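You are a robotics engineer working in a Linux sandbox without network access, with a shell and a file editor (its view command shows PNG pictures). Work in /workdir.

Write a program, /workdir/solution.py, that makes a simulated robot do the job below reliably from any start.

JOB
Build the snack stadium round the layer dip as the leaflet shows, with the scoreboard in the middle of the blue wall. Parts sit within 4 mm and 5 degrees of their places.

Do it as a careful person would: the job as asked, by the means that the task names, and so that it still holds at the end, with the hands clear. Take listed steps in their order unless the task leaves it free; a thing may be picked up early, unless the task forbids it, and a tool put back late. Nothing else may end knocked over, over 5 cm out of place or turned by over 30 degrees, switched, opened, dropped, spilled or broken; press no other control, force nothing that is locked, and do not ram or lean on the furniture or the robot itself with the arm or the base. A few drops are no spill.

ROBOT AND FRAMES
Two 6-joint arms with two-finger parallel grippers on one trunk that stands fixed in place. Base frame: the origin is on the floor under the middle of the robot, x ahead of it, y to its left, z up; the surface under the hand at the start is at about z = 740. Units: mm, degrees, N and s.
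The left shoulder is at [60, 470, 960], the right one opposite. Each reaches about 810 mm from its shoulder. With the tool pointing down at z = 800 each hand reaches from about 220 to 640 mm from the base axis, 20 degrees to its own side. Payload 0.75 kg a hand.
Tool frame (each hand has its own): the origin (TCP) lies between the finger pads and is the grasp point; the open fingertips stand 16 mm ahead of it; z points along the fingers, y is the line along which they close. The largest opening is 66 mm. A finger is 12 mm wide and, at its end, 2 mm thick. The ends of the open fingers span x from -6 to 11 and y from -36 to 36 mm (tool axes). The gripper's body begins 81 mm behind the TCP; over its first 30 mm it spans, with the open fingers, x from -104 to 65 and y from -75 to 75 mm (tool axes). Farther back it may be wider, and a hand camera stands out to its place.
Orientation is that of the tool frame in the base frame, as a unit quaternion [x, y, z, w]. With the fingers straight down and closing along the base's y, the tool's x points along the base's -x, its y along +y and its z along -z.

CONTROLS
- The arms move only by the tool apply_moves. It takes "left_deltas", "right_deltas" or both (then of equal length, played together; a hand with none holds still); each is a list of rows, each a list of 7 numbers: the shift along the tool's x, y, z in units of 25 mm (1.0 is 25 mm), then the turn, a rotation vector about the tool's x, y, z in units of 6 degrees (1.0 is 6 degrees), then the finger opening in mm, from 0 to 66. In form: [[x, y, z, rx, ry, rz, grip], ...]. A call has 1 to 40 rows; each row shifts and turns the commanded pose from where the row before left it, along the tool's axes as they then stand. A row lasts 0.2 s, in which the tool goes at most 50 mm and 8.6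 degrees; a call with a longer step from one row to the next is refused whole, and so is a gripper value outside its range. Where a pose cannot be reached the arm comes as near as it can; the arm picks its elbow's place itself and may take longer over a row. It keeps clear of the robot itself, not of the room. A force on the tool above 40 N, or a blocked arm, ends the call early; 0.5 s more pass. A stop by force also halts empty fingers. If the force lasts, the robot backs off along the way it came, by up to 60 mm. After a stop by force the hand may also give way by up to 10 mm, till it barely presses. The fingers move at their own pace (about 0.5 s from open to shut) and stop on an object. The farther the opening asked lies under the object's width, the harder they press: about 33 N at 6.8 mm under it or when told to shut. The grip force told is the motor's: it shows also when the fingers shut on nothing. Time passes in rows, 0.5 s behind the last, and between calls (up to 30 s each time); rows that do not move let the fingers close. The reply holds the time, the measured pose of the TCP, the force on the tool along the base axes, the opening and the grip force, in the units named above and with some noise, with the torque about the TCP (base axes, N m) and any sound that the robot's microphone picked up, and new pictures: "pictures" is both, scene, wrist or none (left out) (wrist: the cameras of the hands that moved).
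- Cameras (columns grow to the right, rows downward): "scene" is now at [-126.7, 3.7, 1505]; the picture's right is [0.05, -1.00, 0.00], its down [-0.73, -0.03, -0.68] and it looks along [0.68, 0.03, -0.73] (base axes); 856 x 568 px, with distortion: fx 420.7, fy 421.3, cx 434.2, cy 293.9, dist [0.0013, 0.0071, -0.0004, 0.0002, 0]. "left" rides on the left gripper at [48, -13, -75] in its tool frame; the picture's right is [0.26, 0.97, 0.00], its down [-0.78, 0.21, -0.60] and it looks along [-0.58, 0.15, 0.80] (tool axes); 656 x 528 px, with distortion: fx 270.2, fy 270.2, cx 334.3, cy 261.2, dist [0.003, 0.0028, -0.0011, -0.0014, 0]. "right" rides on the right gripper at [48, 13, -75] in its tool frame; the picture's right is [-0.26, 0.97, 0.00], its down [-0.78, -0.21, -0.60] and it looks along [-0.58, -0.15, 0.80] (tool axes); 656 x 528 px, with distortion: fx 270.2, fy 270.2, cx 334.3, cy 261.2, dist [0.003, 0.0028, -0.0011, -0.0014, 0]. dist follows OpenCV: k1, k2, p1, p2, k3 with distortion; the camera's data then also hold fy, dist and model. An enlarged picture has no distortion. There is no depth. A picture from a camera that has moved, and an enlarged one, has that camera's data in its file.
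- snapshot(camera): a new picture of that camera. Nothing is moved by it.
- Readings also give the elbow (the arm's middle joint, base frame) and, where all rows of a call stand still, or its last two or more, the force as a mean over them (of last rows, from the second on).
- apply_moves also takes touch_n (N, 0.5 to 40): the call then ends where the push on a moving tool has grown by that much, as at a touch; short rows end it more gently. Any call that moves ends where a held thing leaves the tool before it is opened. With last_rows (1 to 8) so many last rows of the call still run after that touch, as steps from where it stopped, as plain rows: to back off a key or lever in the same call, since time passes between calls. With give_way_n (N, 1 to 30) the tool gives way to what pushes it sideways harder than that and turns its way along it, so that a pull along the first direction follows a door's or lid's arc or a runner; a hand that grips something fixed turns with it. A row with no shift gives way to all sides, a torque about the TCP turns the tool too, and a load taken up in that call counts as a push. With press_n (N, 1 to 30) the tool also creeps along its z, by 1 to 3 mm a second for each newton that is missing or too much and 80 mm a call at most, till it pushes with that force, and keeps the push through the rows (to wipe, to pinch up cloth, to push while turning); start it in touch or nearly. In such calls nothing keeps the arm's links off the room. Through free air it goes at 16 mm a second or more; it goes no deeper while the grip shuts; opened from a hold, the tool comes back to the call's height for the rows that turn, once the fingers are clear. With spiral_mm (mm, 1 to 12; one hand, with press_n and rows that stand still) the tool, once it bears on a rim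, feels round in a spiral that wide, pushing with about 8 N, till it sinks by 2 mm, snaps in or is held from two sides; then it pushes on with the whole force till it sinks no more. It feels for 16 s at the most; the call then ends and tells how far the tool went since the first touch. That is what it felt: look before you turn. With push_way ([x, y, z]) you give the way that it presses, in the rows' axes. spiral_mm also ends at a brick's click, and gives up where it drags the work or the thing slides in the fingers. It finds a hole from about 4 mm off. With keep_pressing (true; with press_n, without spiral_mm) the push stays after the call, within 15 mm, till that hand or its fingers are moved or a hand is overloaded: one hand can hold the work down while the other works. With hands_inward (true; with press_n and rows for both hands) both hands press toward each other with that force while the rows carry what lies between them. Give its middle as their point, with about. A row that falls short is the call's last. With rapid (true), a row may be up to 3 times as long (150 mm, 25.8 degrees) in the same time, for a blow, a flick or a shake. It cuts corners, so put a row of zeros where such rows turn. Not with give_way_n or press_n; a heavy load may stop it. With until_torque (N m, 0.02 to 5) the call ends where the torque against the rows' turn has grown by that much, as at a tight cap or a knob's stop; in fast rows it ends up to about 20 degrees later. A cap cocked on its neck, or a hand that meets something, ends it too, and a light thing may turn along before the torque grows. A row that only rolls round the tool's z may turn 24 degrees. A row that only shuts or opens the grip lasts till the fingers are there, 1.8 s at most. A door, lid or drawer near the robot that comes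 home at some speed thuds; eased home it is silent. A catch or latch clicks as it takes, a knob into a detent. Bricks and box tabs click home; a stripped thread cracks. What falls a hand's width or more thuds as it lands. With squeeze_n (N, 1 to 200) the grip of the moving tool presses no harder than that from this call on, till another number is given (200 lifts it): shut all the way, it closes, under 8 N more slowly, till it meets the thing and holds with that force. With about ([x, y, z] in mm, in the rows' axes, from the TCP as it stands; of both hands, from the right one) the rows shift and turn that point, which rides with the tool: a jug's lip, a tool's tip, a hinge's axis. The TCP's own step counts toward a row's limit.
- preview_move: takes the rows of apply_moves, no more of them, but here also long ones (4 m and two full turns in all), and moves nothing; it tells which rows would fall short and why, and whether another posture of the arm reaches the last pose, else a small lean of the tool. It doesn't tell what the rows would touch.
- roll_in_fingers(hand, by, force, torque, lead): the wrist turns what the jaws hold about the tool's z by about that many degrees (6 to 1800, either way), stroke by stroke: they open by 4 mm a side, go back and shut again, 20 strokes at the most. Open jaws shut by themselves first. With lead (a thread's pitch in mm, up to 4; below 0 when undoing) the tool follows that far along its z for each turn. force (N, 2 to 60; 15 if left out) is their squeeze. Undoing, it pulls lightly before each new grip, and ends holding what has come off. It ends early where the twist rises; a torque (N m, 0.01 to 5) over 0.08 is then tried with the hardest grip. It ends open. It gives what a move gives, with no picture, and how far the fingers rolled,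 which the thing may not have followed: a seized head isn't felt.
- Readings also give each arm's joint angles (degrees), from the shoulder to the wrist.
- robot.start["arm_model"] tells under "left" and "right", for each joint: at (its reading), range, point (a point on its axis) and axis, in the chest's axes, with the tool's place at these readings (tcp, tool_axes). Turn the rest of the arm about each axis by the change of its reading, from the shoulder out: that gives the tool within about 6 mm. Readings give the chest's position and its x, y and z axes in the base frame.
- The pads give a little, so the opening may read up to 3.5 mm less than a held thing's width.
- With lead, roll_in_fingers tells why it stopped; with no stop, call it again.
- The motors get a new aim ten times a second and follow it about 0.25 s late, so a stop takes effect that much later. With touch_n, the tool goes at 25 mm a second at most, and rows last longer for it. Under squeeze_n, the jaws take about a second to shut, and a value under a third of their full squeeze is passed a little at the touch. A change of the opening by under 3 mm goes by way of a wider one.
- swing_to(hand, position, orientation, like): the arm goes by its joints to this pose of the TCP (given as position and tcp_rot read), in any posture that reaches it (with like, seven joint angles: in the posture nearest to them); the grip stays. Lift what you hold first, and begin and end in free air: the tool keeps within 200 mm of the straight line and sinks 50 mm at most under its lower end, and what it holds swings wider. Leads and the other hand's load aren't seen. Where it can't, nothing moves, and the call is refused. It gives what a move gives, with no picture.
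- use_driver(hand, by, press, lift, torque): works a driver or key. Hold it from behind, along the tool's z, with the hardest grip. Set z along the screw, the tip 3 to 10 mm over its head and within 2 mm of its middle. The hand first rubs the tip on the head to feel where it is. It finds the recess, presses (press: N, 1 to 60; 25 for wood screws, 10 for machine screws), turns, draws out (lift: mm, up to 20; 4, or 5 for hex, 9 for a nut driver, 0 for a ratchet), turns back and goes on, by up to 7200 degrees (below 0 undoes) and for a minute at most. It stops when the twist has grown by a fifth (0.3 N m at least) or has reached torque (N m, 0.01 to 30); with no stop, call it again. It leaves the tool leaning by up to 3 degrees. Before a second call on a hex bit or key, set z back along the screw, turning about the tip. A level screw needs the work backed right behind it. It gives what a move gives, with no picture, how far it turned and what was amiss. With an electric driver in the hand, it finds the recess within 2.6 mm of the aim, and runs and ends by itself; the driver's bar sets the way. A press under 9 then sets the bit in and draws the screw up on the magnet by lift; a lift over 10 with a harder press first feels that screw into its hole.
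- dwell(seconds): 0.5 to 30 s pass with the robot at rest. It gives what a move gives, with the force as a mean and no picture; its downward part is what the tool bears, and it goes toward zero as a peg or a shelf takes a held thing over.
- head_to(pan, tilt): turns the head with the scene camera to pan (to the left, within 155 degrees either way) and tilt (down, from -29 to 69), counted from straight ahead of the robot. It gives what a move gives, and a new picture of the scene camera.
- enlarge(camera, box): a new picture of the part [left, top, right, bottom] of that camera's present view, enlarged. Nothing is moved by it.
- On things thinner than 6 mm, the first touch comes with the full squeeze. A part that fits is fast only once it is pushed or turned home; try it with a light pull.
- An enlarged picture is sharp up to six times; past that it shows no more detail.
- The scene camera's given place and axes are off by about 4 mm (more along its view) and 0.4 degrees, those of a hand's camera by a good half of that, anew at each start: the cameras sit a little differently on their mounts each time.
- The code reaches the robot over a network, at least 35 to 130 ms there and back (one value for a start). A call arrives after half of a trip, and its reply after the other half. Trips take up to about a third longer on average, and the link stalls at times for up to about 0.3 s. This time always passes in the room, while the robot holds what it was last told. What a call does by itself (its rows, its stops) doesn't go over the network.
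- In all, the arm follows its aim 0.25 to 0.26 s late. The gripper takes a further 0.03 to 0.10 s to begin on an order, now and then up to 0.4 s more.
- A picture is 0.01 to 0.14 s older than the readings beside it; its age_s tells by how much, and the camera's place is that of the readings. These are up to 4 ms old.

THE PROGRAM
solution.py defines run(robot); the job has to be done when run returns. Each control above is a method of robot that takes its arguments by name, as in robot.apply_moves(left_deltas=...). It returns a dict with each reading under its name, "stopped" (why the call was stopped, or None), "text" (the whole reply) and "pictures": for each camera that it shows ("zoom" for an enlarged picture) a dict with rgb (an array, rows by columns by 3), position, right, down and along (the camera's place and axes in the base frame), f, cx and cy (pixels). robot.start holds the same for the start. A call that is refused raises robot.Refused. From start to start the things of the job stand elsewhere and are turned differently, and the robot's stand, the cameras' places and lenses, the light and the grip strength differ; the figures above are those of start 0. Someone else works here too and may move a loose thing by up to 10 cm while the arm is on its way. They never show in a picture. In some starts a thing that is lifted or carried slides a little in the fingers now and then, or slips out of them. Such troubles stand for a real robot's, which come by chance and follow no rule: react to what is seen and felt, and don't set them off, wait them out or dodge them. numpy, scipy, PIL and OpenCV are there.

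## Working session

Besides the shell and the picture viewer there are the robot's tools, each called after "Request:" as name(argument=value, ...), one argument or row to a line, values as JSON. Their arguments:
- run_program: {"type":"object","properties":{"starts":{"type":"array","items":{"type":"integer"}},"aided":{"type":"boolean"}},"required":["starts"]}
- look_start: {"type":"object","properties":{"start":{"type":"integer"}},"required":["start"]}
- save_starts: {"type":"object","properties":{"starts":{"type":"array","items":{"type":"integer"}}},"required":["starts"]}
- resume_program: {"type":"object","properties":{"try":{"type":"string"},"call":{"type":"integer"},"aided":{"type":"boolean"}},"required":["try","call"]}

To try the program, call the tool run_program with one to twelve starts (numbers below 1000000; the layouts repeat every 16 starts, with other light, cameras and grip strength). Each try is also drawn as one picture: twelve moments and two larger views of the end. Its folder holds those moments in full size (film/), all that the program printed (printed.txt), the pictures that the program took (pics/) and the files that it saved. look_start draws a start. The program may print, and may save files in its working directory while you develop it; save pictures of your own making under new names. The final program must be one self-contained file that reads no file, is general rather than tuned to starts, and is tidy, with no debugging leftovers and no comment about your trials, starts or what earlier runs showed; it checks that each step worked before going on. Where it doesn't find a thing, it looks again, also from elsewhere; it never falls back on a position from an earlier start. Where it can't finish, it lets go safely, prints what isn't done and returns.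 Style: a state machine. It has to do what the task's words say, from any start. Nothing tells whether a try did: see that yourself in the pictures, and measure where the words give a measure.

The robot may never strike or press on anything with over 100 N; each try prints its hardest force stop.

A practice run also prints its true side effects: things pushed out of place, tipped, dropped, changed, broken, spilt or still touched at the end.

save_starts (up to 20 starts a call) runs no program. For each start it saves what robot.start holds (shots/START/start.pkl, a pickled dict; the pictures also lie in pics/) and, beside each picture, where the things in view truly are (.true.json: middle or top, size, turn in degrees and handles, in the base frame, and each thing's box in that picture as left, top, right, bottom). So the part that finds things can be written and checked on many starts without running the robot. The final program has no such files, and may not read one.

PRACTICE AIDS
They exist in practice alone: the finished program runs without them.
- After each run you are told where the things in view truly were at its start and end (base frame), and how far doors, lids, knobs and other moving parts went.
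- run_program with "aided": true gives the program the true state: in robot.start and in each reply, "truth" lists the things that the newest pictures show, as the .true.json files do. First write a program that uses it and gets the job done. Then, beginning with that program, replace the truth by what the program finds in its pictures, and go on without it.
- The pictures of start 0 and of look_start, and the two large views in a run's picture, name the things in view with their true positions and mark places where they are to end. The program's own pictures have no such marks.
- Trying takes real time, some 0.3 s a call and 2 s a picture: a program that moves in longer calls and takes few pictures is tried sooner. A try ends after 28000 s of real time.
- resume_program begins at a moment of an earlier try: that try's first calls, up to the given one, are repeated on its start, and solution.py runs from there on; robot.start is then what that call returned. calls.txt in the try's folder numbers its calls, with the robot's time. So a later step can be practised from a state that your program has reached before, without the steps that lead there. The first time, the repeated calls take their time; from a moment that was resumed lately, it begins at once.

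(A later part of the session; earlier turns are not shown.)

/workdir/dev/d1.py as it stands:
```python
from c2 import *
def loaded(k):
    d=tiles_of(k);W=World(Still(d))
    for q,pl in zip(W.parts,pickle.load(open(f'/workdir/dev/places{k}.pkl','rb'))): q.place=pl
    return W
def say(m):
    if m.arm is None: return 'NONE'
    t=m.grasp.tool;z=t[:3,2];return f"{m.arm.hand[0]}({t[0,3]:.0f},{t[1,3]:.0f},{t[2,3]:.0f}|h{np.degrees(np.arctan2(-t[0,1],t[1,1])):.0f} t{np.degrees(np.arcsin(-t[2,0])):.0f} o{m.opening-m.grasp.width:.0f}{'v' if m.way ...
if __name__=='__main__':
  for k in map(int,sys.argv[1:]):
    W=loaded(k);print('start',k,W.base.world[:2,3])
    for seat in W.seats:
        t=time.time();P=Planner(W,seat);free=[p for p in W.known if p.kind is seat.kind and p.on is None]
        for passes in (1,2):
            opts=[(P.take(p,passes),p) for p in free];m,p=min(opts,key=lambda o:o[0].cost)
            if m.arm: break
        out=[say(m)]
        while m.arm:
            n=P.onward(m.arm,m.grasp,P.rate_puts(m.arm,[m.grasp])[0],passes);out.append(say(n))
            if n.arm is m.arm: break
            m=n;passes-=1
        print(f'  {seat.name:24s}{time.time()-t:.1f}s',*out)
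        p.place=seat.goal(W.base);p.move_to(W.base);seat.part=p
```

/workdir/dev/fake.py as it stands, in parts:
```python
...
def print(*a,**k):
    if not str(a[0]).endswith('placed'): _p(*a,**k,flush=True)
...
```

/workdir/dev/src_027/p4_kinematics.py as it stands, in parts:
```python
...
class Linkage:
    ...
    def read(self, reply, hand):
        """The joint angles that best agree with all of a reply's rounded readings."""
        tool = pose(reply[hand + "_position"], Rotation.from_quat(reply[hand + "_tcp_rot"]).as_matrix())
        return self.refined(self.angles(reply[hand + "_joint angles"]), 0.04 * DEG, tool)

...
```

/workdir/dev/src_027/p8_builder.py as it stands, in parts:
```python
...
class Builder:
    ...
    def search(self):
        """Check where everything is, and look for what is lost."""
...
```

Request:
run_program(
  starts=[96,97,98,99,101,102,104,105,106,107,110,111],
)

```text
start 96: the program ran to its end; ended at 1627 s after 1151 calls; force stops 0; side effects: none; picture: runs/027_start96/film.png
truly, at the start (base frame, mm): stadium base middle [480.0, -55.0, 750.0], turned -90.0 degrees; layer dip dish middle [341.0, -340.0, 770.0], turned -92.0 degrees; red snack tray middle [465.0, -425.0, 761.0], turned -87.0 degrees; blue snack tray middle [537.0, -375.0, 761.0], turned -90.0 degrees; white snack tray middle [622.0, -323.0, 761.0], turned -99.0 degrees; black snack tray middle [613.0, -457.0, 761.0], turned -72.0 degrees; red stadium wall middle [437.0, 408.0, 778.0], turned 10.0 degrees; blue stadium wall middle [443.0, 373.0, 778.0], turned 10.0 degrees; white stadium wall middle [449.0, 337.0, 778.0], turned 10.0 degrees; white stadium wall middle [455.0, 302.0, 778.0], turned 10.0 degrees; corner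 post middle [298.0, -31.0, 782.0], turned 171.0 degrees; corner post middle [767.0, 245.0, 782.0], turned 46.0 degrees; corner post middle [697.0, 204.0, 782.0], turned 99.0 degrees; corner post middle [315.0, 243.0, 782.0], turned 163.0 degrees; goal post middle [320.0, 177.0, 808.0], turned -87.0 degrees; orange pennant middle [487.0, 162.0, 792.0], turned -87.0 degrees
truly, at the end (base frame, mm): stadium base middle [448.0, -65.0, 750.0], turned -94.0 degrees; layer dip dish middle [448.0, -65.0, 779.0], turned 85.0 degrees; red snack tray middle [365.0, -58.0, 770.0], turned 86.0 degrees; blue snack tray middle [532.0, -71.0, 770.0], turned 86.0 degrees; white snack tray middle [458.0, 62.0, 770.0], turned 175.0 degrees; black snack tray middle [438.0, -191.0, 770.0], turned 176.0 degrees; red stadium wall middle [328.0, -56.0, 793.0], turned -94.0 degrees; blue stadium wall middle [567.0, -74.0, 793.0], turned 86.0 degrees; white stadium wall middle [435.0, -226.0, 793.0], turned -5.0 degrees; white stadium wall middle [460.0, 97.0, 793.0], turned -5.0 degrees; corner post middle [341.0, 107.0, 791.0], turned -5.0 degrees; corner post middle [316.0, -218.0, 791.0], turned -4.0 degrees; corner post middle [580.0, 88.0, 791.0], turned 86.0 degrees; corner post middle [555.0, -237.0, 791.0], turned -4.0 degrees; goal post middle [455.0, 25.0, 812.0], turned -94.0 degrees; orange pennant middle [556.0, -214.0, 854.0], turned 87.0 degrees
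dip dish: placed
blue tray: placed
red tray: placed
white tray: placed
black tray: placed
left goal post: placed
right goal post: placed
far left corner post: placed
far right corner post: placed
near right corner post: placed
near left corner post: placed
blue wall: placed
red wall: placed
left white wall: placed
right white wall: placed
scoreboard: placed
left pennant: placed
right pennant: placed
The stadium is built.

start 97: the program ran to its end; ended at 1508 s after 1156 calls; force stops 0; side effects: none; picture: runs/027_start97/film.png
truly, at the start (base frame, mm): stadium base middle [480.0, 45.0, 750.0], turned -90.0 degrees; layer dip dish middle [337.0, -281.0, 770.0], turned -84.0 degrees; red snack tray middle [446.0, -263.0, 761.0], turned -89.0 degrees; blue snack tray middle [530.0, -279.0, 761.0], turned -88.0 degrees; white snack tray middle [613.0, -233.0, 761.0], turned -93.0 degrees; black snack tray middle [610.0, -356.0, 761.0], turned -95.0 degrees; red stadium wall middle [458.0, 535.0, 778.0], turned -10.0 degrees; blue stadium wall middle [452.0, 500.0, 778.0], turned -10.0 degrees; white stadium wall middle [445.0, 464.0, 778.0], turned -10.0 degrees; white stadium wall middle [439.0, 429.0, 778.0], turned -10.0 degrees; corner post middle [640.0, 429.0, 782.0], turned -179.0 degrees; corner post middle [444.0, 347.0, 782.0], turned -82.0 degrees; corner post middle [661.0, 142.0, 782.0], turned 45.0 degrees; corner post middle [733.0, 180.0, 782.0], turned 33.0 degrees; goal post middle [378.0, 279.0, 808.0], turned -90.0 degrees; orange pennant middle [544.0, 257.0, 792.0], turned -90.0 degrees
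truly, at the end (base frame, mm): stadium base middle [438.0, 49.0, 750.0], turned -89.0 degrees; layer dip dish middle [438.0, 50.0, 779.0], turned -89.0 degrees; red snack tray middle [354.0, 48.0, 770.0], turned -89.0 degrees; blue snack tray middle [523.0, 52.0, 770.0], turned -89.0 degrees; white snack tray middle [436.0, 176.0, 770.0], turned 1.0 degrees; black snack tray middle [442.0, -78.0, 770.0], turned -178.0 degrees; red stadium wall middle [318.0, 46.0, 793.0], turned -89.0 degrees; blue stadium wall middle [558.0, 51.0, 793.0], turned 92.0 degrees; white stadium wall middle [433.0, 211.0, 793.0], turned 2.0 degrees; white stadium wall middle [441.0, -114.0, 793.0], turned 1.0 degrees; corner post middle [314.0, 209.0, 791.0], turned 1.0 degrees; corner post middle [554.0, 215.0, 791.0], turned -89.0 degrees; corner post middle [563.0, -111.0, 791.0], turned 92.0 degrees; corner post middle [322.0, -117.0, 791.0], turned 1.0 degrees; goal post middle [437.0, 139.0, 812.0], turned -89.0 degrees; orange pennant middle [562.0, -89.0, 854.0], turned 92.0 degrees
dip dish: placed
blue tray: placed
red tray: placed
white tray: placed
black tray: placed
left goal post: placed
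right goal post: placed
far left corner post: placed
far right corner post: placed
near right corner post: placed
near left corner post: placed
blue wall: placed
red wall: placed
left white wall: placed
right white wall: placed
scoreboard: placed
left pennant: placed
right pennant: placed
The stadium is built.

start 98: the program ran to its end; ended at 1512 s after 1131 calls; force stops 0; side effects: none; picture: runs/027_start98/film.png
truly, at the start (base frame, mm): stadium base middle [484.0, -67.0, 750.0], turned -88.0 degrees; layer dip dish middle [344.0, -409.0, 770.0], turned 90.0 degrees; red snack tray middle [463.0, -395.0, 761.0], turned -95.0 degrees; blue snack tray middle [553.0, -374.0, 761.0], turned -92.0 degrees; white snack tray middle [619.0, -332.0, 761.0], turned -92.0 degrees; black snack tray middle [628.0, -453.0, 761.0], turned -87.0 degrees; red stadium wall middle [495.0, 443.0, 778.0], turned -12.0 degrees; blue stadium wall middle [488.0, 408.0, 778.0], turned -12.0 degrees; white stadium wall middle [481.0, 373.0, 778.0], turned -12.0 degrees; white stadium wall middle [473.0, 338.0, 778.0], turned -12.0 degrees; corner post middle [297.0, 171.0, 782.0], turned -7.0 degrees; corner post middle [658.0, 158.0, 782.0], turned 90.0 degrees; corner post middle [608.0, 263.0, 782.0], turned -139.0 degrees; corner post middle [325.0, 284.0, 782.0], turned 52.0 degrees; goal post middle [364.0, 198.0, 808.0], turned -91.0 degrees; orange pennant middle [530.0, 172.0, 792.0], turned -91.0 degrees
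truly, at the end (base frame, mm): stadium base middle [446.0, -79.0, 750.0], turned -94.0 degrees; layer dip dish middle [446.0, -79.0, 779.0], turned 86.0 degrees; red snack tray middle [362.0, -73.0, 770.0], turned -94.0 degrees; blue snack tray middle [529.0, -85.0, 770.0], turned -94.0 degrees; white snack tray middle [455.0, 49.0, 770.0], turned 176.0 degrees; black snack tray middle [438.0, -205.0, 770.0], turned 177.0 degrees; red stadium wall middle [325.0, -73.0, 793.0], turned -94.0 degrees; blue stadium wall middle [565.0, -87.0, 793.0], turned 86.0 degrees; white stadium wall middle [434.0, -242.0, 793.0], turned -4.0 degrees; white stadium wall middle [454.0, 83.0, 793.0], turned -4.0 degrees; corner post middle [555.0, -250.0, 791.0], turned -4.0 degrees; corner post middle [336.0, 91.0, 791.0], turned 86.0 degrees; corner post middle [315.0, -234.0, 791.0], turned 86.0 degrees; corner post middle [576.0, 76.0, 791.0], turned -4.0 degrees; goal post middle [452.0, 11.0, 812.0], turned -93.0 degrees; orange pennant middle [556.0, -227.0, 854.0], turned 87.0 degrees
dip dish: placed
blue tray: placed
red tray: placed
white tray: placed
black tray: placed
left goal post: placed
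right goal post: placed
far left corner post: placed
far right corner post: placed
LIFT: the corner post does not show where it should be
near right corner post: placed
near left corner post: placed
blue wall: placed
red wall: placed
left white wall: placed
right white wall: placed
scoreboard: placed
left pennant: placed
right pennant: placed
The stadium is built.

start 99: the program ran to its end; ended at 1539 s after 1109 calls; force stops 0; side effects: none; picture: runs/027_start99/film.png
truly, at the start (base frame, mm): stadium base middle [480.0, -22.0, 750.0], turned -91.0 degrees; layer dip dish middle [341.0, -371.0, 770.0], turned -82.0 degrees; red snack tray middle [458.0, -330.0, 761.0], turned -97.0 degrees; blue snack tray middle [535.0, -371.0, 761.0], turned -89.0 degrees; white snack tray middle [616.0, -275.0, 761.0], turned -90.0 degrees; black snack tray middle [603.0, -406.0, 761.0], turned -91.0 degrees; red stadium wall middle [499.0, 468.0, 778.0], turned -3.0 degrees; blue stadium wall middle [497.0, 432.0, 778.0], turned -3.0 degrees; white stadium wall middle [495.0, 396.0, 778.0], turned -3.0 degrees; white stadium wall middle [493.0, 360.0, 778.0], turned -3.0 degrees; corner post middle [292.0, 87.0, 782.0], turned -38.0 degrees; corner post middle [315.0, 246.0, 782.0], turned -7.0 degrees; corner post middle [695.0, 210.0, 782.0], turned -41.0 degrees; corner post middle [341.0, 517.0, 782.0], turned 139.0 degrees; goal post middle [396.0, 226.0, 808.0], turned -88.0 degrees; orange pennant middle [563.0, 210.0, 792.0], turned -88.0 degrees
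truly, at the end (base frame, mm): stadium base middle [449.0, -34.0, 750.0], turned -95.0 degrees; layer dip dish middle [449.0, -34.0, 779.0], turned 85.0 degrees; red snack tray middle [365.0, -25.0, 770.0], turned -95.0 degrees; blue snack tray middle [533.0, -41.0, 770.0], turned 85.0 degrees; white snack tray middle [461.0, 91.0, 770.0], turned -5.0 degrees; black snack tray middle [438.0, -159.0, 770.0], turned 175.0 degrees; red stadium wall middle [329.0, -23.0, 793.0], turned -96.0 degrees; blue stadium wall middle [568.0, -45.0, 793.0], turned 85.0 degrees; white stadium wall middle [433.0, -197.0, 793.0], turned -5.0 degrees; white stadium wall middle [463.0, 128.0, 793.0], turned -5.0 degrees; corner post middle [553.0, -208.0, 791.0], turned -96.0 degrees; corner post middle [583.0, 117.0, 791.0], turned -95.0 degrees; corner post middle [344.0, 139.0, 791.0], turned -96.0 degrees; corner post middle [314.0, -185.0, 791.0], turned 175.0 degrees; goal post middle [457.0, 55.0, 812.0], turned -95.0 degrees; orange pennant middle [554.0, -185.0, 854.0], turned 85.0 degrees
dip dish: placed
blue tray: placed
red tray: placed
white tray: placed
black tray: placed
left goal post: placed
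right goal post: placed
far left corner post: placed
far right corner post: placed
near right corner post: placed
near left corner post: placed
blue wall: placed
red wall: placed
left white wall: placed
right white wall: placed
scoreboard: placed
left pennant: placed
right pennant: placed
The stadium is built.

start 101: the program ran to its end; ended at 1919 s after 1434 calls; force stops 0; side effects: none; picture: runs/027_start101/film.png
truly, at the start (base frame, mm): stadium base middle [480.0, -55.0, 750.0], turned -90.0 degrees; layer dip dish middle [357.0, -399.0, 770.0], turned -75.0 degrees; red snack tray middle [458.0, -375.0, 761.0], turned -90.0 degrees; blue snack tray middle [525.0, -398.0, 761.0], turned -89.0 degrees; white snack tray middle [604.0, -325.0, 761.0], turned -87.0 degrees; black snack tray middle [616.0, -455.0, 761.0], turned -100.0 degrees; red stadium wall middle [443.0, 391.0, 778.0], turned -8.0 degrees; blue stadium wall middle [438.0, 356.0, 778.0], turned -8.0 degrees; white stadium wall middle [433.0, 320.0, 778.0], turned -8.0 degrees; white stadium wall middle [428.0, 284.0, 778.0], turned -8.0 degrees; corner post middle [397.0, 460.0, 782.0], turned -115.0 degrees; corner post middle [561.0, 503.0, 782.0], turned -91.0 degrees; corner post middle [301.0, 36.0, 782.0], turned -65.0 degrees; corner post middle [622.0, 190.0, 782.0], turned 39.0 degrees; goal post middle [320.0, 177.0, 808.0], turned -86.0 degrees; orange pennant middle [487.0, 165.0, 792.0], turned -86.0 degrees
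truly, at the end (base frame, mm): stadium base middle [437.0, -58.0, 750.0], turned -91.0 degrees; layer dip dish middle [437.0, -58.0, 779.0], turned -92.0 degrees; red snack tray middle [353.0, -56.0, 770.0], turned -91.0 degrees; blue snack tray middle [522.0, -60.0, 770.0], turned -91.0 degrees; white snack tray middle [441.0, 70.0, 770.0], turned 179.0 degrees; black snack tray middle [435.0, -185.0, 770.0], turned 179.0 degrees; red stadium wall middle [317.0, -56.0, 793.0], turned -91.0 degrees; blue stadium wall middle [557.0, -61.0, 793.0], turned 89.0 degrees; white stadium wall middle [434.0, -221.0, 793.0], turned -1.0 degrees; white stadium wall middle [439.0, 104.0, 793.0], turned -1.0 degrees; corner post middle [314.0, -219.0, 791.0], turned -91.0 degrees; corner post middle [560.0, 102.0, 791.0], turned 89.0 degrees; corner post middle [320.0, 107.0, 791.0], turned -91.0 degrees; corner post middle [554.0, -224.0, 791.0], turned 179.0 degrees; goal post middle [439.0, 31.0, 812.0], turned -91.0 degrees; orange pennant middle [555.0, -200.0, 854.0], turned 89.0 degrees
dip dish: placed
blue tray: placed
red tray: placed
white tray: placed
black tray: placed
left goal post: placed
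right goal post: placed
far left corner post: placed
far right corner post: placed
near right corner post: placed
near left corner post: placed
blue wall: placed
red wall: placed
left white wall: placed
right white wall: placed
scoreboard: placed
left pennant: placed
right pennant: placed
The scoreboard seems to be out of place.
scoreboard: placed
The stadium is built.

start 102: the program ran to its end; ended at 1361 s after 995 calls; force stops 0; side effects: none; picture: runs/027_start102/film.png
truly, at the start (base frame, mm): stadium base middle [445.0, 32.0, 750.0], turned -88.0 degrees; layer dip dish middle [348.0, -341.0, 770.0], turned 84.0 degrees; red snack tray middle [464.0, -325.0, 761.0], turned -91.0 degrees; blue snack tray middle [532.0, -323.0, 761.0], turned -91.0 degrees; white snack tray middle [616.0, -225.0, 761.0], turned -90.0 degrees; black snack tray middle [613.0, -374.0, 761.0], turned -87.0 degrees; red stadium wall middle [521.0, 508.0, 778.0], turned -10.0 degrees; blue stadium wall middle [515.0, 473.0, 778.0], turned -10.0 degrees; white stadium wall middle [508.0, 437.0, 778.0], turned -10.0 degrees; white stadium wall middle [502.0, 402.0, 778.0], turned -10.0 degrees; corner post middle [310.0, 347.0, 782.0], turned 79.0 degrees; corner post middle [351.0, 408.0, 782.0], turned 27.0 degrees; corner post middle [674.0, 131.0, 782.0], turned 6.0 degrees; corner post middle [383.0, 599.0, 782.0], turned -148.0 degrees; goal post middle [386.0, 291.0, 808.0], turned -92.0 degrees; orange pennant middle [551.0, 263.0, 792.0], turned -92.0 degrees
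truly, at the end (base frame, mm): stadium base middle [445.0, 32.0, 750.0], turned -88.0 degrees; layer dip dish middle [446.0, 33.0, 779.0], turned -88.0 degrees; red snack tray middle [362.0, 31.0, 770.0], turned 92.0 degrees; blue snack tray middle [529.0, 36.0, 770.0], turned 91.0 degrees; white snack tray middle [443.0, 158.0, 770.0], turned 2.0 degrees; black snack tray middle [450.0, -95.0, 770.0], turned 2.0 degrees; red stadium wall middle [325.0, 29.0, 793.0], turned -88.0 degrees; blue stadium wall middle [565.0, 37.0, 793.0], turned -88.0 degrees; white stadium wall middle [439.0, 195.0, 793.0], turned 2.0 degrees; white stadium wall middle [451.0, -130.0, 793.0], turned 2.0 degrees; corner post middle [330.0, -135.0, 791.0], turned -88.0 degrees; corner post middle [320.0, 191.0, 791.0], turned -178.0 degrees; corner post middle [570.0, -127.0, 791.0], turned 2.0 degrees; corner post middle [560.0, 199.0, 791.0], turned 2.0 degrees; goal post middle [442.0, 122.0, 812.0], turned -88.0 degrees; orange pennant middle [569.0, -103.0, 854.0], turned 93.0 degrees
dip dish: placed
blue tray: placed
red tray: placed
white tray: placed
black tray: placed
left goal post: placed
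right goal post: placed
far left corner post: placed
far right corner post: placed
near right corner post: placed
near left corner post: placed
blue wall: placed
red wall: placed
left white wall: placed
right white wall: placed
scoreboard: placed
left pennant: placed
right pennant: placed
The stadium is built.

start 104: the program ran to its end; ended at 2024 s after 1456 calls; force stops 0; side effects: none; picture: runs/027_start104/film.png
truly, at the start (base frame, mm): stadium base middle [480.0, -55.0, 750.0], turned -90.0 degrees; layer dip dish middle [346.0, -386.0, 770.0], turned -84.0 degrees; red snack tray middle [460.0, -367.0, 761.0], turned -98.0 degrees; blue snack tray middle [539.0, -386.0, 761.0], turned -88.0 degrees; white snack tray middle [616.0, -328.0, 761.0], turned -91.0 degrees; black snack tray middle [615.0, -475.0, 761.0], turned -83.0 degrees; red stadium wall middle [461.0, 396.0, 778.0], turned 4.0 degrees; blue stadium wall middle [464.0, 360.0, 778.0], turned 4.0 degrees; white stadium wall middle [466.0, 324.0, 778.0], turned 4.0 degrees; white stadium wall middle [468.0, 288.0, 778.0], turned 4.0 degrees; corner post middle [290.0, 2.0, 782.0], turned 7.0 degrees; corner post middle [466.0, 496.0, 782.0], turned -132.0 degrees; corner post middle [657.0, 138.0, 782.0], turned -16.0 degrees; corner post middle [528.0, 491.0, 782.0], turned -1.0 degrees; goal post middle [357.0, 227.0, 808.0], turned -98.0 degrees; orange pennant middle [519.0, 182.0, 792.0], turned -98.0 degrees
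truly, at the end (base frame, mm): stadium base middle [445.0, -60.0, 750.0], turned -93.0 degrees; layer dip dish middle [446.0, -59.0, 779.0], turned 87.0 degrees; red snack tray middle [362.0, -55.0, 770.0], turned 88.0 degrees; blue snack tray middle [530.0, -63.0, 770.0], turned -93.0 degrees; white snack tray middle [452.0, 68.0, 770.0], turned -3.0 degrees; black snack tray middle [440.0, -186.0, 770.0], turned 178.0 degrees; red stadium wall middle [325.0, -53.0, 793.0], turned -92.0 degrees; blue stadium wall middle [565.0, -64.0, 793.0], turned 88.0 degrees; white stadium wall middle [439.0, -221.0, 793.0], turned -3.0 degrees; white stadium wall middle [451.0, 103.0, 793.0], turned -2.0 degrees; corner post middle [572.0, 98.0, 791.0], turned 178.0 degrees; corner post middle [318.0, -217.0, 791.0], turned 178.0 degrees; corner post middle [558.0, -228.0, 791.0], turned 177.0 degrees; corner post middle [332.0, 109.0, 791.0], turned -92.0 degrees; goal post middle [450.0, 30.0, 812.0], turned -92.0 degrees; orange pennant middle [561.0, -204.0, 854.0], turned 87.0 degrees
dip dish: placed
blue tray: placed
red tray: placed
GRASP: the white tray does not show where it should be
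white tray: placed
black tray: placed
left goal post: placed
right goal post: placed
far left corner post: placed
far right corner post: placed
near right corner post: placed
near left corner post: placed
blue wall: placed
red wall: placed
left white wall: placed
right white wall: placed
scoreboard: placed
left pennant: placed
right pennant: placed
The scoreboard seems to be out of place.
scoreboard: placed
The stadium is built.

start 105: the program ran to its end; ended at 1521 s after 1127 calls; force stops 0; side effects: none; picture: runs/027_start105/film.png
truly, at the start (base frame, mm): stadium base middle [499.0, -63.0, 750.0], turned -92.0 degrees; layer dip dish middle [357.0, -345.0, 770.0], turned -89.0 degrees; red snack tray middle [461.0, -431.0, 761.0], turned -91.0 degrees; blue snack tray middle [532.0, -390.0, 761.0], turned -88.0 degrees; white snack tray middle [603.0, -333.0, 761.0], turned -90.0 degrees; black snack tray middle [618.0, -451.0, 761.0], turned -88.0 degrees; red stadium wall middle [501.0, 402.0, 778.0], turned -3.0 degrees; blue stadium wall middle [499.0, 366.0, 778.0], turned -3.0 degrees; white stadium wall middle [497.0, 330.0, 778.0], turned -3.0 degrees; white stadium wall middle [496.0, 294.0, 778.0], turned -3.0 degrees; corner post middle [296.0, -32.0, 782.0], turned 88.0 degrees; corner post middle [310.0, 58.0, 782.0], turned 99.0 degrees; corner post middle [527.0, 498.0, 782.0], turned -15.0 degrees; corner post middle [327.0, 270.0, 782.0], turned -80.0 degrees; goal post middle [324.0, 188.0, 808.0], turned -91.0 degrees; orange pennant middle [490.0, 161.0, 792.0], turned -91.0 degrees
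truly, at the end (base frame, mm): stadium base middle [465.0, -73.0, 750.0], turned -96.0 degrees; layer dip dish middle [465.0, -73.0, 779.0], turned -96.0 degrees; red snack tray middle [382.0, -64.0, 770.0], turned -96.0 degrees; blue snack tray middle [548.0, -83.0, 770.0], turned -96.0 degrees; white snack tray middle [480.0, 52.0, 770.0], turned -6.0 degrees; black snack tray middle [453.0, -199.0, 770.0], turned 174.0 degrees; red stadium wall middle [346.0, -62.0, 793.0], turned -96.0 degrees; blue stadium wall middle [583.0, -87.0, 793.0], turned 84.0 degrees; white stadium wall middle [482.0, 88.0, 793.0], turned -6.0 degrees; white stadium wall middle [447.0, -236.0, 793.0], turned 174.0 degrees; corner post middle [567.0, -249.0, 791.0], turned -6.0 degrees; corner post middle [329.0, -223.0, 791.0], turned -6.0 degrees; corner post middle [602.0, 76.0, 791.0], turned 84.0 degrees; corner post middle [363.0, 101.0, 791.0], turned 173.0 degrees; goal post middle [475.0, 16.0, 812.0], turned -96.0 degrees; orange pennant middle [599.0, 53.0, 854.0], turned -95.0 degrees
dip dish: placed
blue tray: placed
red tray: placed
white tray: placed
black tray: placed
left goal post: placed
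right goal post: placed
far left corner post: placed
far right corner post: placed
near right corner post: placed
CARRY: the corner post does not show where it should be
near left corner post: placed
blue wall: placed
red wall: placed
left white wall: placed
right white wall: placed
scoreboard: placed
left pennant: placed
right pennant: placed
The stadium is built.

start 106: the program ran to its end; ended at 1792 s after 1217 calls; force stops 0; side effects: none; picture: runs/027_start106/film.png
truly, at the start (base frame, mm): stadium base middle [490.0, -69.0, 750.0], turned -90.0 degrees; layer dip dish middle [342.0, -410.0, 770.0], turned 87.0 degrees; red snack tray middle [443.0, -398.0, 761.0], turned -87.0 degrees; blue snack tray middle [517.0, -410.0, 761.0], turned -88.0 degrees; white snack tray middle [603.0, -324.0, 761.0], turned -94.0 degrees; black snack tray middle [620.0, -454.0, 761.0], turned -92.0 degrees; red stadium wall middle [566.0, 397.0, 778.0], turned -10.0 degrees; blue stadium wall middle [559.0, 361.0, 778.0], turned -10.0 degrees; white stadium wall middle [553.0, 326.0, 778.0], turned -10.0 degrees; white stadium wall middle [546.0, 291.0, 778.0], turned -10.0 degrees; corner post middle [310.0, 80.0, 782.0], turned -157.0 degrees; corner post middle [375.0, 243.0, 782.0], turned 62.0 degrees; corner post middle [319.0, 254.0, 782.0], turned 128.0 degrees; corner post middle [681.0, -41.0, 782.0], turned 59.0 degrees; goal post middle [375.0, 186.0, 808.0], turned -92.0 degrees; orange pennant middle [540.0, 159.0, 792.0], turned -92.0 degrees
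truly, at the end (base frame, mm): stadium base middle [451.0, -81.0, 750.0], turned -95.0 degrees; layer dip dish middle [451.0, -80.0, 779.0], turned -95.0 degrees; red snack tray middle [367.0, -74.0, 770.0], turned -95.0 degrees; blue snack tray middle [534.0, -87.0, 770.0], turned 85.0 degrees; white snack tray middle [462.0, 47.0, 770.0], turned 175.0 degrees; black snack tray middle [441.0, -206.0, 770.0], turned 175.0 degrees; red stadium wall middle [330.0, -70.0, 793.0], turned -95.0 degrees; blue stadium wall middle [571.0, -91.0, 793.0], turned 85.0 degrees; white stadium wall middle [463.0, 82.0, 793.0], turned -5.0 degrees; white stadium wall middle [437.0, -243.0, 793.0], turned 175.0 degrees; corner post middle [584.0, 72.0, 791.0], turned -5.0 degrees; corner post middle [317.0, -233.0, 791.0], turned 85.0 degrees; corner post middle [344.0, 92.0, 791.0], turned 85.0 degrees; corner post middle [557.0, -253.0, 791.0], turned -5.0 degrees; goal post middle [458.0, 9.0, 812.0], turned -94.0 degrees; orange pennant middle [559.0, -230.0, 854.0], turned 86.0 degrees
dip dish: placed
blue tray: placed
red tray: placed
white tray: placed
black tray: placed
left goal post: placed
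right goal post: placed
far left corner post: placed
far right corner post: placed
near right corner post: placed
near left corner post: placed
blue wall: placed
red wall: placed
left white wall: placed
right white wall: placed
scoreboard: placed
left pennant: placed
right pennant: placed
The stadium is built.

start 107: the program ran to its end; ended at 1707 s after 1148 calls; force stops 0; side effects: none; picture: runs/027_start107/film.png
truly, at the start (base frame, mm): stadium base middle [480.0, -55.0, 750.0], turned -90.0 degrees; layer dip dish middle [326.0, -375.0, 770.0], turned -90.0 degrees; red snack tray middle [446.0, -355.0, 761.0], turned -109.0 degrees; blue snack tray middle [537.0, -375.0, 761.0], turned -90.0 degrees; white snack tray middle [619.0, -330.0, 761.0], turned -87.0 degrees; black snack tray middle [624.0, -463.0, 761.0], turned -90.0 degrees; red stadium wall middle [505.0, 412.0, 778.0], turned -8.0 degrees; blue stadium wall middle [500.0, 376.0, 778.0], turned -8.0 degrees; white stadium wall middle [494.0, 341.0, 778.0], turned -8.0 degrees; white stadium wall middle [489.0, 305.0, 778.0], turned -8.0 degrees; corner post middle [340.0, 289.0, 782.0], turned 102.0 degrees; corner post middle [419.0, 478.0, 782.0], turned 137.0 degrees; corner post middle [620.0, 250.0, 782.0], turned -3.0 degrees; corner post middle [683.0, 58.0, 782.0], turned -76.0 degrees; goal post middle [370.0, 179.0, 808.0], turned -90.0 degrees; orange pennant middle [536.0, 156.0, 792.0], turned -90.0 degrees
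truly, at the end (base frame, mm): stadium base middle [442.0, -68.0, 750.0], turned -95.0 degrees; layer dip dish middle [442.0, -67.0, 779.0], turned 85.0 degrees; red snack tray middle [358.0, -60.0, 770.0], turned -95.0 degrees; blue snack tray middle [526.0, -74.0, 770.0], turned -95.0 degrees; white snack tray middle [454.0, 58.0, 770.0], turned -5.0 degrees; black snack tray middle [432.0, -194.0, 770.0], turned 176.0 degrees; red stadium wall middle [322.0, -57.0, 793.0], turned -94.0 degrees; blue stadium wall middle [562.0, -78.0, 793.0], turned 85.0 degrees; white stadium wall middle [427.0, -230.0, 793.0], turned 176.0 degrees; white stadium wall middle [454.0, 94.0, 793.0], turned -5.0 degrees; corner post middle [336.0, 104.0, 791.0], turned -5.0 degrees; corner post middle [309.0, -220.0, 791.0], turned 175.0 degrees; corner post middle [549.0, -240.0, 791.0], turned -95.0 degrees; corner post middle [575.0, 85.0, 791.0], turned 85.0 degrees; goal post middle [450.0, 22.0, 812.0], turned -95.0 degrees; orange pennant middle [550.0, -217.0, 854.0], turned 87.0 degrees
dip dish: placed
blue tray: placed
LIFT: the right arm stopped: stopped in row 8 (right hand): the held thing left the tool; the commanded pose is now the measured one
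red tray: placed
white tray: placed
black tray: placed
left goal post: placed
right goal post: placed
far left corner post: placed
far right corner post: placed
near right corner post: placed
near left corner post: placed
blue wall: placed
red wall: placed
left white wall: placed
right white wall: placed
scoreboard: placed
left pennant: placed
right pennant: placed
The stadium is built.

start 110: the program ran to its end; ended at 1479 s after 1068 calls; force stops 0; side effects: none; picture: runs/027_start110/film.png
truly, at the start (base frame, mm): stadium base middle [426.0, -12.0, 750.0], turned -91.0 degrees; layer dip dish middle [312.0, -339.0, 770.0], turned -83.0 degrees; red snack tray middle [422.0, -344.0, 761.0], turned -90.0 degrees; blue snack tray middle [487.0, -325.0, 761.0], turned -90.0 degrees; white snack tray middle [556.0, -283.0, 761.0], turned -96.0 degrees; black snack tray middle [566.0, -422.0, 761.0], turned -91.0 degrees; red stadium wall middle [497.0, 436.0, 778.0], turned -13.0 degrees; blue stadium wall middle [488.0, 401.0, 778.0], turned -13.0 degrees; white stadium wall middle [480.0, 366.0, 778.0], turned -13.0 degrees; white stadium wall middle [472.0, 331.0, 778.0], turned -13.0 degrees; corner post middle [337.0, 543.0, 782.0], turned 57.0 degrees; corner post middle [299.0, 305.0, 782.0], turned 80.0 degrees; corner post middle [607.0, 98.0, 782.0], turned 131.0 degrees; corner post middle [302.0, 450.0, 782.0], turned -61.0 degrees; goal post middle [293.0, 237.0, 808.0], turned -87.0 degrees; orange pennant middle [460.0, 222.0, 792.0], turned -87.0 degrees
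truly, at the end (base frame, mm): stadium base middle [426.0, -12.0, 750.0], turned -91.0 degrees; layer dip dish middle [426.0, -11.0, 779.0], turned 89.0 degrees; red snack tray middle [342.0, -11.0, 770.0], turned 89.0 degrees; blue snack tray middle [511.0, -13.0, 770.0], turned -91.0 degrees; white snack tray middle [429.0, 114.0, 770.0], turned -1.0 degrees; black snack tray middle [423.0, -140.0, 770.0], turned 179.0 degrees; red stadium wall middle [306.0, -11.0, 793.0], turned -91.0 degrees; blue stadium wall middle [546.0, -15.0, 793.0], turned 89.0 degrees; white stadium wall middle [422.0, -175.0, 793.0], turned -1.0 degrees; white stadium wall middle [428.0, 150.0, 793.0], turned -1.0 degrees; corner post middle [302.0, -173.0, 791.0], turned -1.0 degrees; corner post middle [549.0, 148.0, 791.0], turned -91.0 degrees; corner post middle [543.0, -178.0, 791.0], turned -91.0 degrees; corner post middle [309.0, 152.0, 791.0], turned 179.0 degrees; goal post middle [427.0, 78.0, 812.0], turned -91.0 degrees; orange pennant middle [543.0, -154.0, 854.0], turned 90.0 degrees
dip dish: placed
blue tray: placed
red tray: placed
white tray: placed
black tray: placed
left goal post: placed
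right goal post: placed
far left corner post: placed
far right corner post: placed
near right corner post: placed
near left corner post: placed
blue wall: placed
LIFT: the red wall has slipped out of the fingers
RECOVER: the left arm stopped: stopped in row 1 (left hand): the held thing left the tool; the commanded pose is now the measured one
red wall: placed
left white wall: placed
right white wall: placed
scoreboard: placed
left pennant: placed
right pennant: placed
The stadium is built.

start 111: the program ran to its end; ended at 1898 s after 1379 calls; force stops 0; side effects: none; picture: runs/027_start111/film.png
truly, at the start (base frame, mm): stadium base middle [530.0, -5.0, 750.0], turned -90.0 degrees; layer dip dish middle [408.0, -326.0, 770.0], turned 81.0 degrees; red snack tray middle [521.0, -333.0, 761.0], turned -91.0 degrees; blue snack tray middle [587.0, -325.0, 761.0], turned -90.0 degrees; white snack tray middle [669.0, -258.0, 761.0], turned -78.0 degrees; black snack tray middle [668.0, -385.0, 761.0], turned -104.0 degrees; red stadium wall middle [558.0, 472.0, 778.0], turned -4.0 degrees; blue stadium wall middle [556.0, 436.0, 778.0], turned -4.0 degrees; white stadium wall middle [554.0, 400.0, 778.0], turned -4.0 degrees; white stadium wall middle [551.0, 365.0, 778.0], turned -4.0 degrees; corner post middle [441.0, 536.0, 782.0], turned -134.0 degrees; corner post middle [351.0, 164.0, 782.0], turned 100.0 degrees; corner post middle [358.0, 272.0, 782.0], turned 61.0 degrees; corner post middle [717.0, 132.0, 782.0], turned 84.0 degrees; goal post middle [437.0, 240.0, 808.0], turned -92.0 degrees; orange pennant middle [602.0, 211.0, 792.0], turned -92.0 degrees
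truly, at the end (base frame, mm): stadium base middle [484.0, -15.0, 750.0], turned -93.0 degrees; layer dip dish middle [483.0, -15.0, 779.0], turned -93.0 degrees; red snack tray middle [401.0, -9.0, 770.0], turned -93.0 degrees; blue snack tray middle [567.0, -21.0, 770.0], turned -93.0 degrees; white snack tray middle [492.0, 111.0, 770.0], turned -3.0 degrees; black snack tray middle [476.0, -141.0, 770.0], turned 177.0 degrees; red stadium wall middle [363.0, -8.0, 793.0], turned -93.0 degrees; blue stadium wall middle [604.0, -21.0, 793.0], turned 87.0 degrees; white stadium wall middle [473.0, -179.0, 793.0], turned -3.0 degrees; white stadium wall middle [492.0, 147.0, 793.0], turned -3.0 degrees; corner post middle [594.0, -185.0, 791.0], turned -4.0 degrees; corner post middle [373.0, 154.0, 791.0], turned -3.0 degrees; corner post middle [354.0, -171.0, 791.0], turned 177.0 degrees; corner post middle [613.0, 141.0, 791.0], turned 87.0 degrees; goal post middle [489.0, 74.0, 812.0], turned -94.0 degrees; orange pennant middle [596.0, -162.0, 854.0], turned 87.0 degrees
dip dish: placed
blue tray: placed
red tray: placed
white tray: placed
black tray: placed
left goal post: placed
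right goal post: placed
far left corner post: placed
far right corner post: placed
near right corner post: placed
near left corner post: placed
blue wall: placed
red wall: placed
left white wall: placed
right white wall: placed
scoreboard: placed
left pennant: placed
right pennant: placed
The stadium is built.
```

```bash
cd /workdir; cmp solution.py dev/solution_027.py && echo same; ls runs/027_start101; ls runs/027_start101/film; tail -5 runs/027_start101/calls.txt | cut -c1-200; ls runs/027_start101/pics | tail -4
```

```text
same
calls.txt
film
film.png
pics
printed.txt
solution.py
00_0s.png
01_74s.png
02_153s.png
03_233s.png
04_325s.png
05_460s.png
06_704s.png
07_967s.png
08_1195s.png
09_1403s.png
10_1727s.png
11_1919s.png
1430 1913.0 s apply_moves
1431 1913.1 s snapshot
1432 1913.2 s enlarge
1433 1918.5 s apply_moves
1434 1918.6 s enlarge
998_left.json
998_left.png
999_zoom.json
999_zoom.png
```

View /workdir/runs/027_start101/film.png

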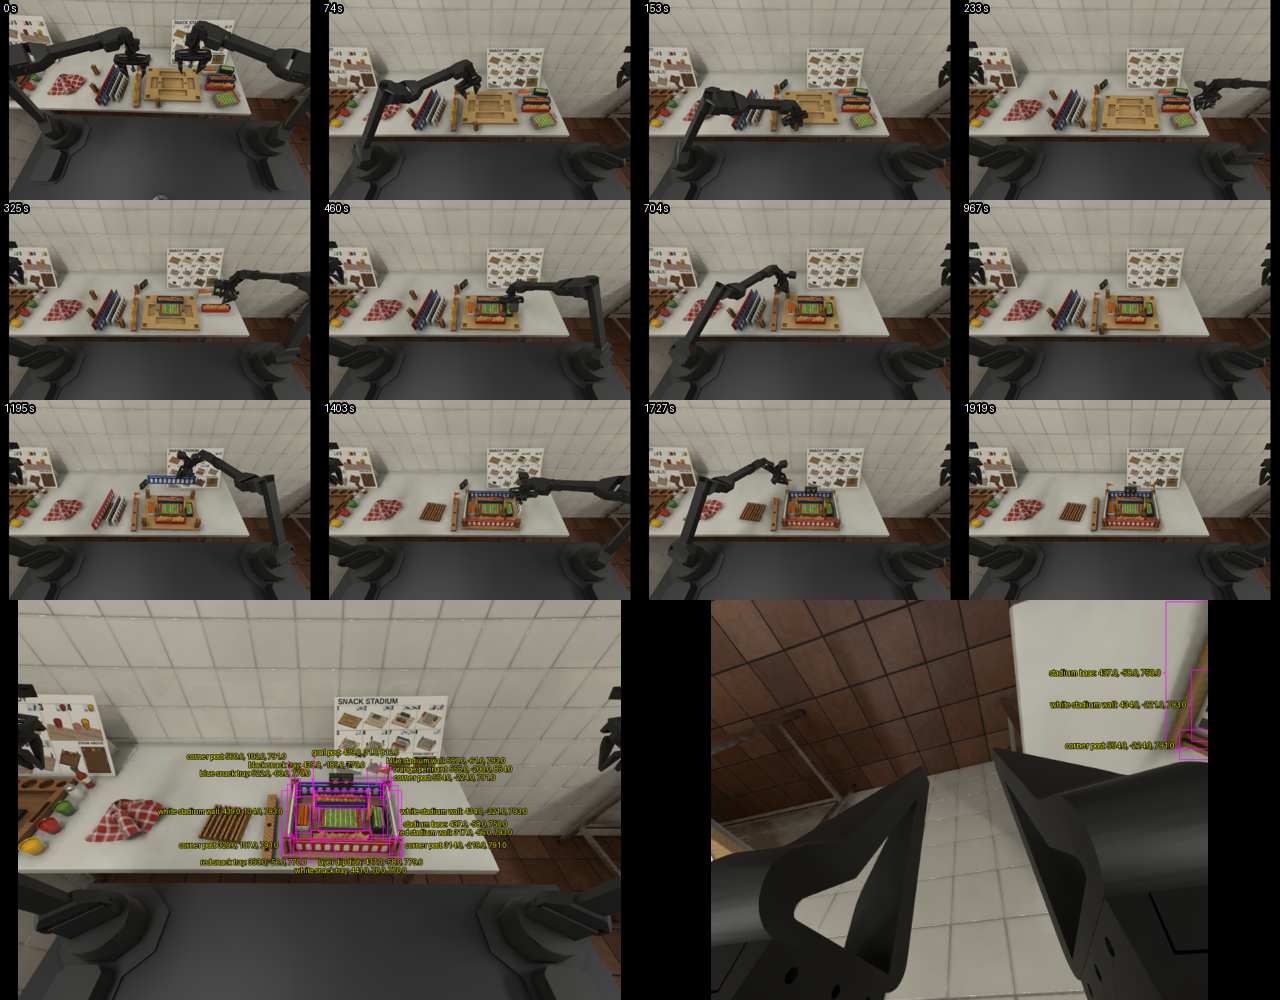

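```bash
cd /workdir/dev; export OMP_NUM_THREADS=1; cat > t.py <<'EOF'
import cv2,glob,re,numpy as np,json
ims=[]
for k in (96,97,98,99,101,102,104,105,106,107,110,111):
    fs=sorted(glob.glob(f'/workdir/runs/027_start{k}/pics/*_zoom.png'),key=lambda f:int(re.search(r'(\d+)_zoom',f).group(1)))
    im=cv2.imread(fs[-1]);print(k,fs[-1].split('/')[-1],im.shape,len(open(f'/workdir/runs/027_start{k}/calls.txt').readlines()))
    im=cv2.resize(im,(600,398),interpolation=cv2.INTER_AREA);cv2.putText(im,str(k),(5,25),0,.8,(0,0,255),2);ims.append(im)
cv2.imwrite('/workdir/v/ends.jpg',np.vstack([np.hstack(ims[i:i+3]) for i in range(0,12,3)]),[1,90])
print(open(fs[-1][:-3]+'json').read())
EOF
python3 t.py; cat rp.py | head -36
```

```text
96 1205_zoom.png (569, 856, 3) 1151
97 1209_zoom.png (569, 856, 3) 1156
98 1184_zoom.png (569, 856, 3) 1131
99 1161_zoom.png (569, 856, 3) 1109
101 1492_zoom.png (569, 856, 3) 1434
102 1045_zoom.png (569, 856, 3) 995
104 1512_zoom.png (569, 856, 3) 1456
105 1179_zoom.png (569, 856, 3) 1127
106 1273_zoom.png (569, 856, 3) 1217
107 1201_zoom.png (569, 856, 3) 1148
110 1119_zoom.png (569, 856, 3) 1068
111 1438_zoom.png (569, 856, 3) 1379
{"position": [-129.2, 0.1, 1501.2], "right": [0.0006, -1.0, 0.0], "down": [-0.7658, -0.0004, -0.6431], "along": [0.6431, 0.0004, -0.7658], "f": 1325.5, "cx": 410.9, "cy": 308.7, "age_s": 0.049}
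"""replay helpers: load a run's log"""
import os;os.environ['OMP_NUM_THREADS']='1'
from d1 import *
from PIL import Image
def rdir(n): return glob.glob(f'/workdir/runs/{n:03d}_*')[0] if isinstance(n,int) else '/workdir/runs/'+n
def rlog(n): return pickle.load(open(rdir(n)+'/log.pkl','rb'))
def rpic(n,no,cam):
    f=f'{rdir(n)}/pics/{no:03d}_{cam}';j=json.load(open(f+'.json'))
    return f,j
class Rob:
    def __init__(s,start): s.start=start
def restore(B,S):
    W=B.world;T=W.parts+W.arms
    for p,(pl,on,rise,sh) in zip(W.parts,S['parts']): p.place,p.on,p.rise,p.shifts=pl,None if on is None else T[on],rise,sh
    for p,(an,g) in zip(W.parts,S['holds']): p.anchor,p.grasp=an,g and Grasp(**g)
    W.seats[:]=[s for s in W.seats if s.name in S['names']]
    for s,i in zip(W.seats,S['seats']): s.part=None if i is None else T[i]
    for a,d in zip(W.arms,S['arms']):
        a.assume(d['errors'])
        for k,v in d.items(): setattr(a,k,v)
    B.foreman.prepared=S['prepared']
    W.overview=Picture(B.robot.start['pictures']['scene'],S['head'][1]);W.overview.camera=Frame(S['head'][0])
def replay(n,look,L=None):
    L=L or rlog(n);e=[l for l in L['looks'] if l['n']==look][0];B=Builder(Rob(L['start']));restore(B,e['S']);W=B.world;T=W.parts+W.arms
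    files=sorted(glob.glob(rdir(n)+'/pics/*.json'));P=[]
    for no,hand,data in e['pics']:
        f=[f for f in files if f.endswith((f'_{hand}.json','_zoom.json')) and np.allclose(json.load(open(f))['position'],data['position'],atol=.06) and abs(json.load(open(f))['cx']-data['cx'])<.06]
        f=min(f,key=lambda f:abs(int(os.path.basename(f).split('_')[0])-(no or 0)))
        d=dict(data,rgb=np.array(Image.open(f[:-4]+'png').convert('RGB')))
        if hand:
            P.append(W.from_hand(W.arms[hand=='right'],d))
        else: P.append(W.from_head(d))
    return B,P,{T[i]:d for i,d in e['doubts']}
def pano(n,W):
    fs=sorted(glob.glob(rdir(n)+'/pics/*zoom.json'))[:6]
    W.table_view=W.from_head(stitched([dict(json.load(open(f)),rgb=np.array(Image.open(f[:-4]+'png').convert('RGB'))) for f in fs]))
```

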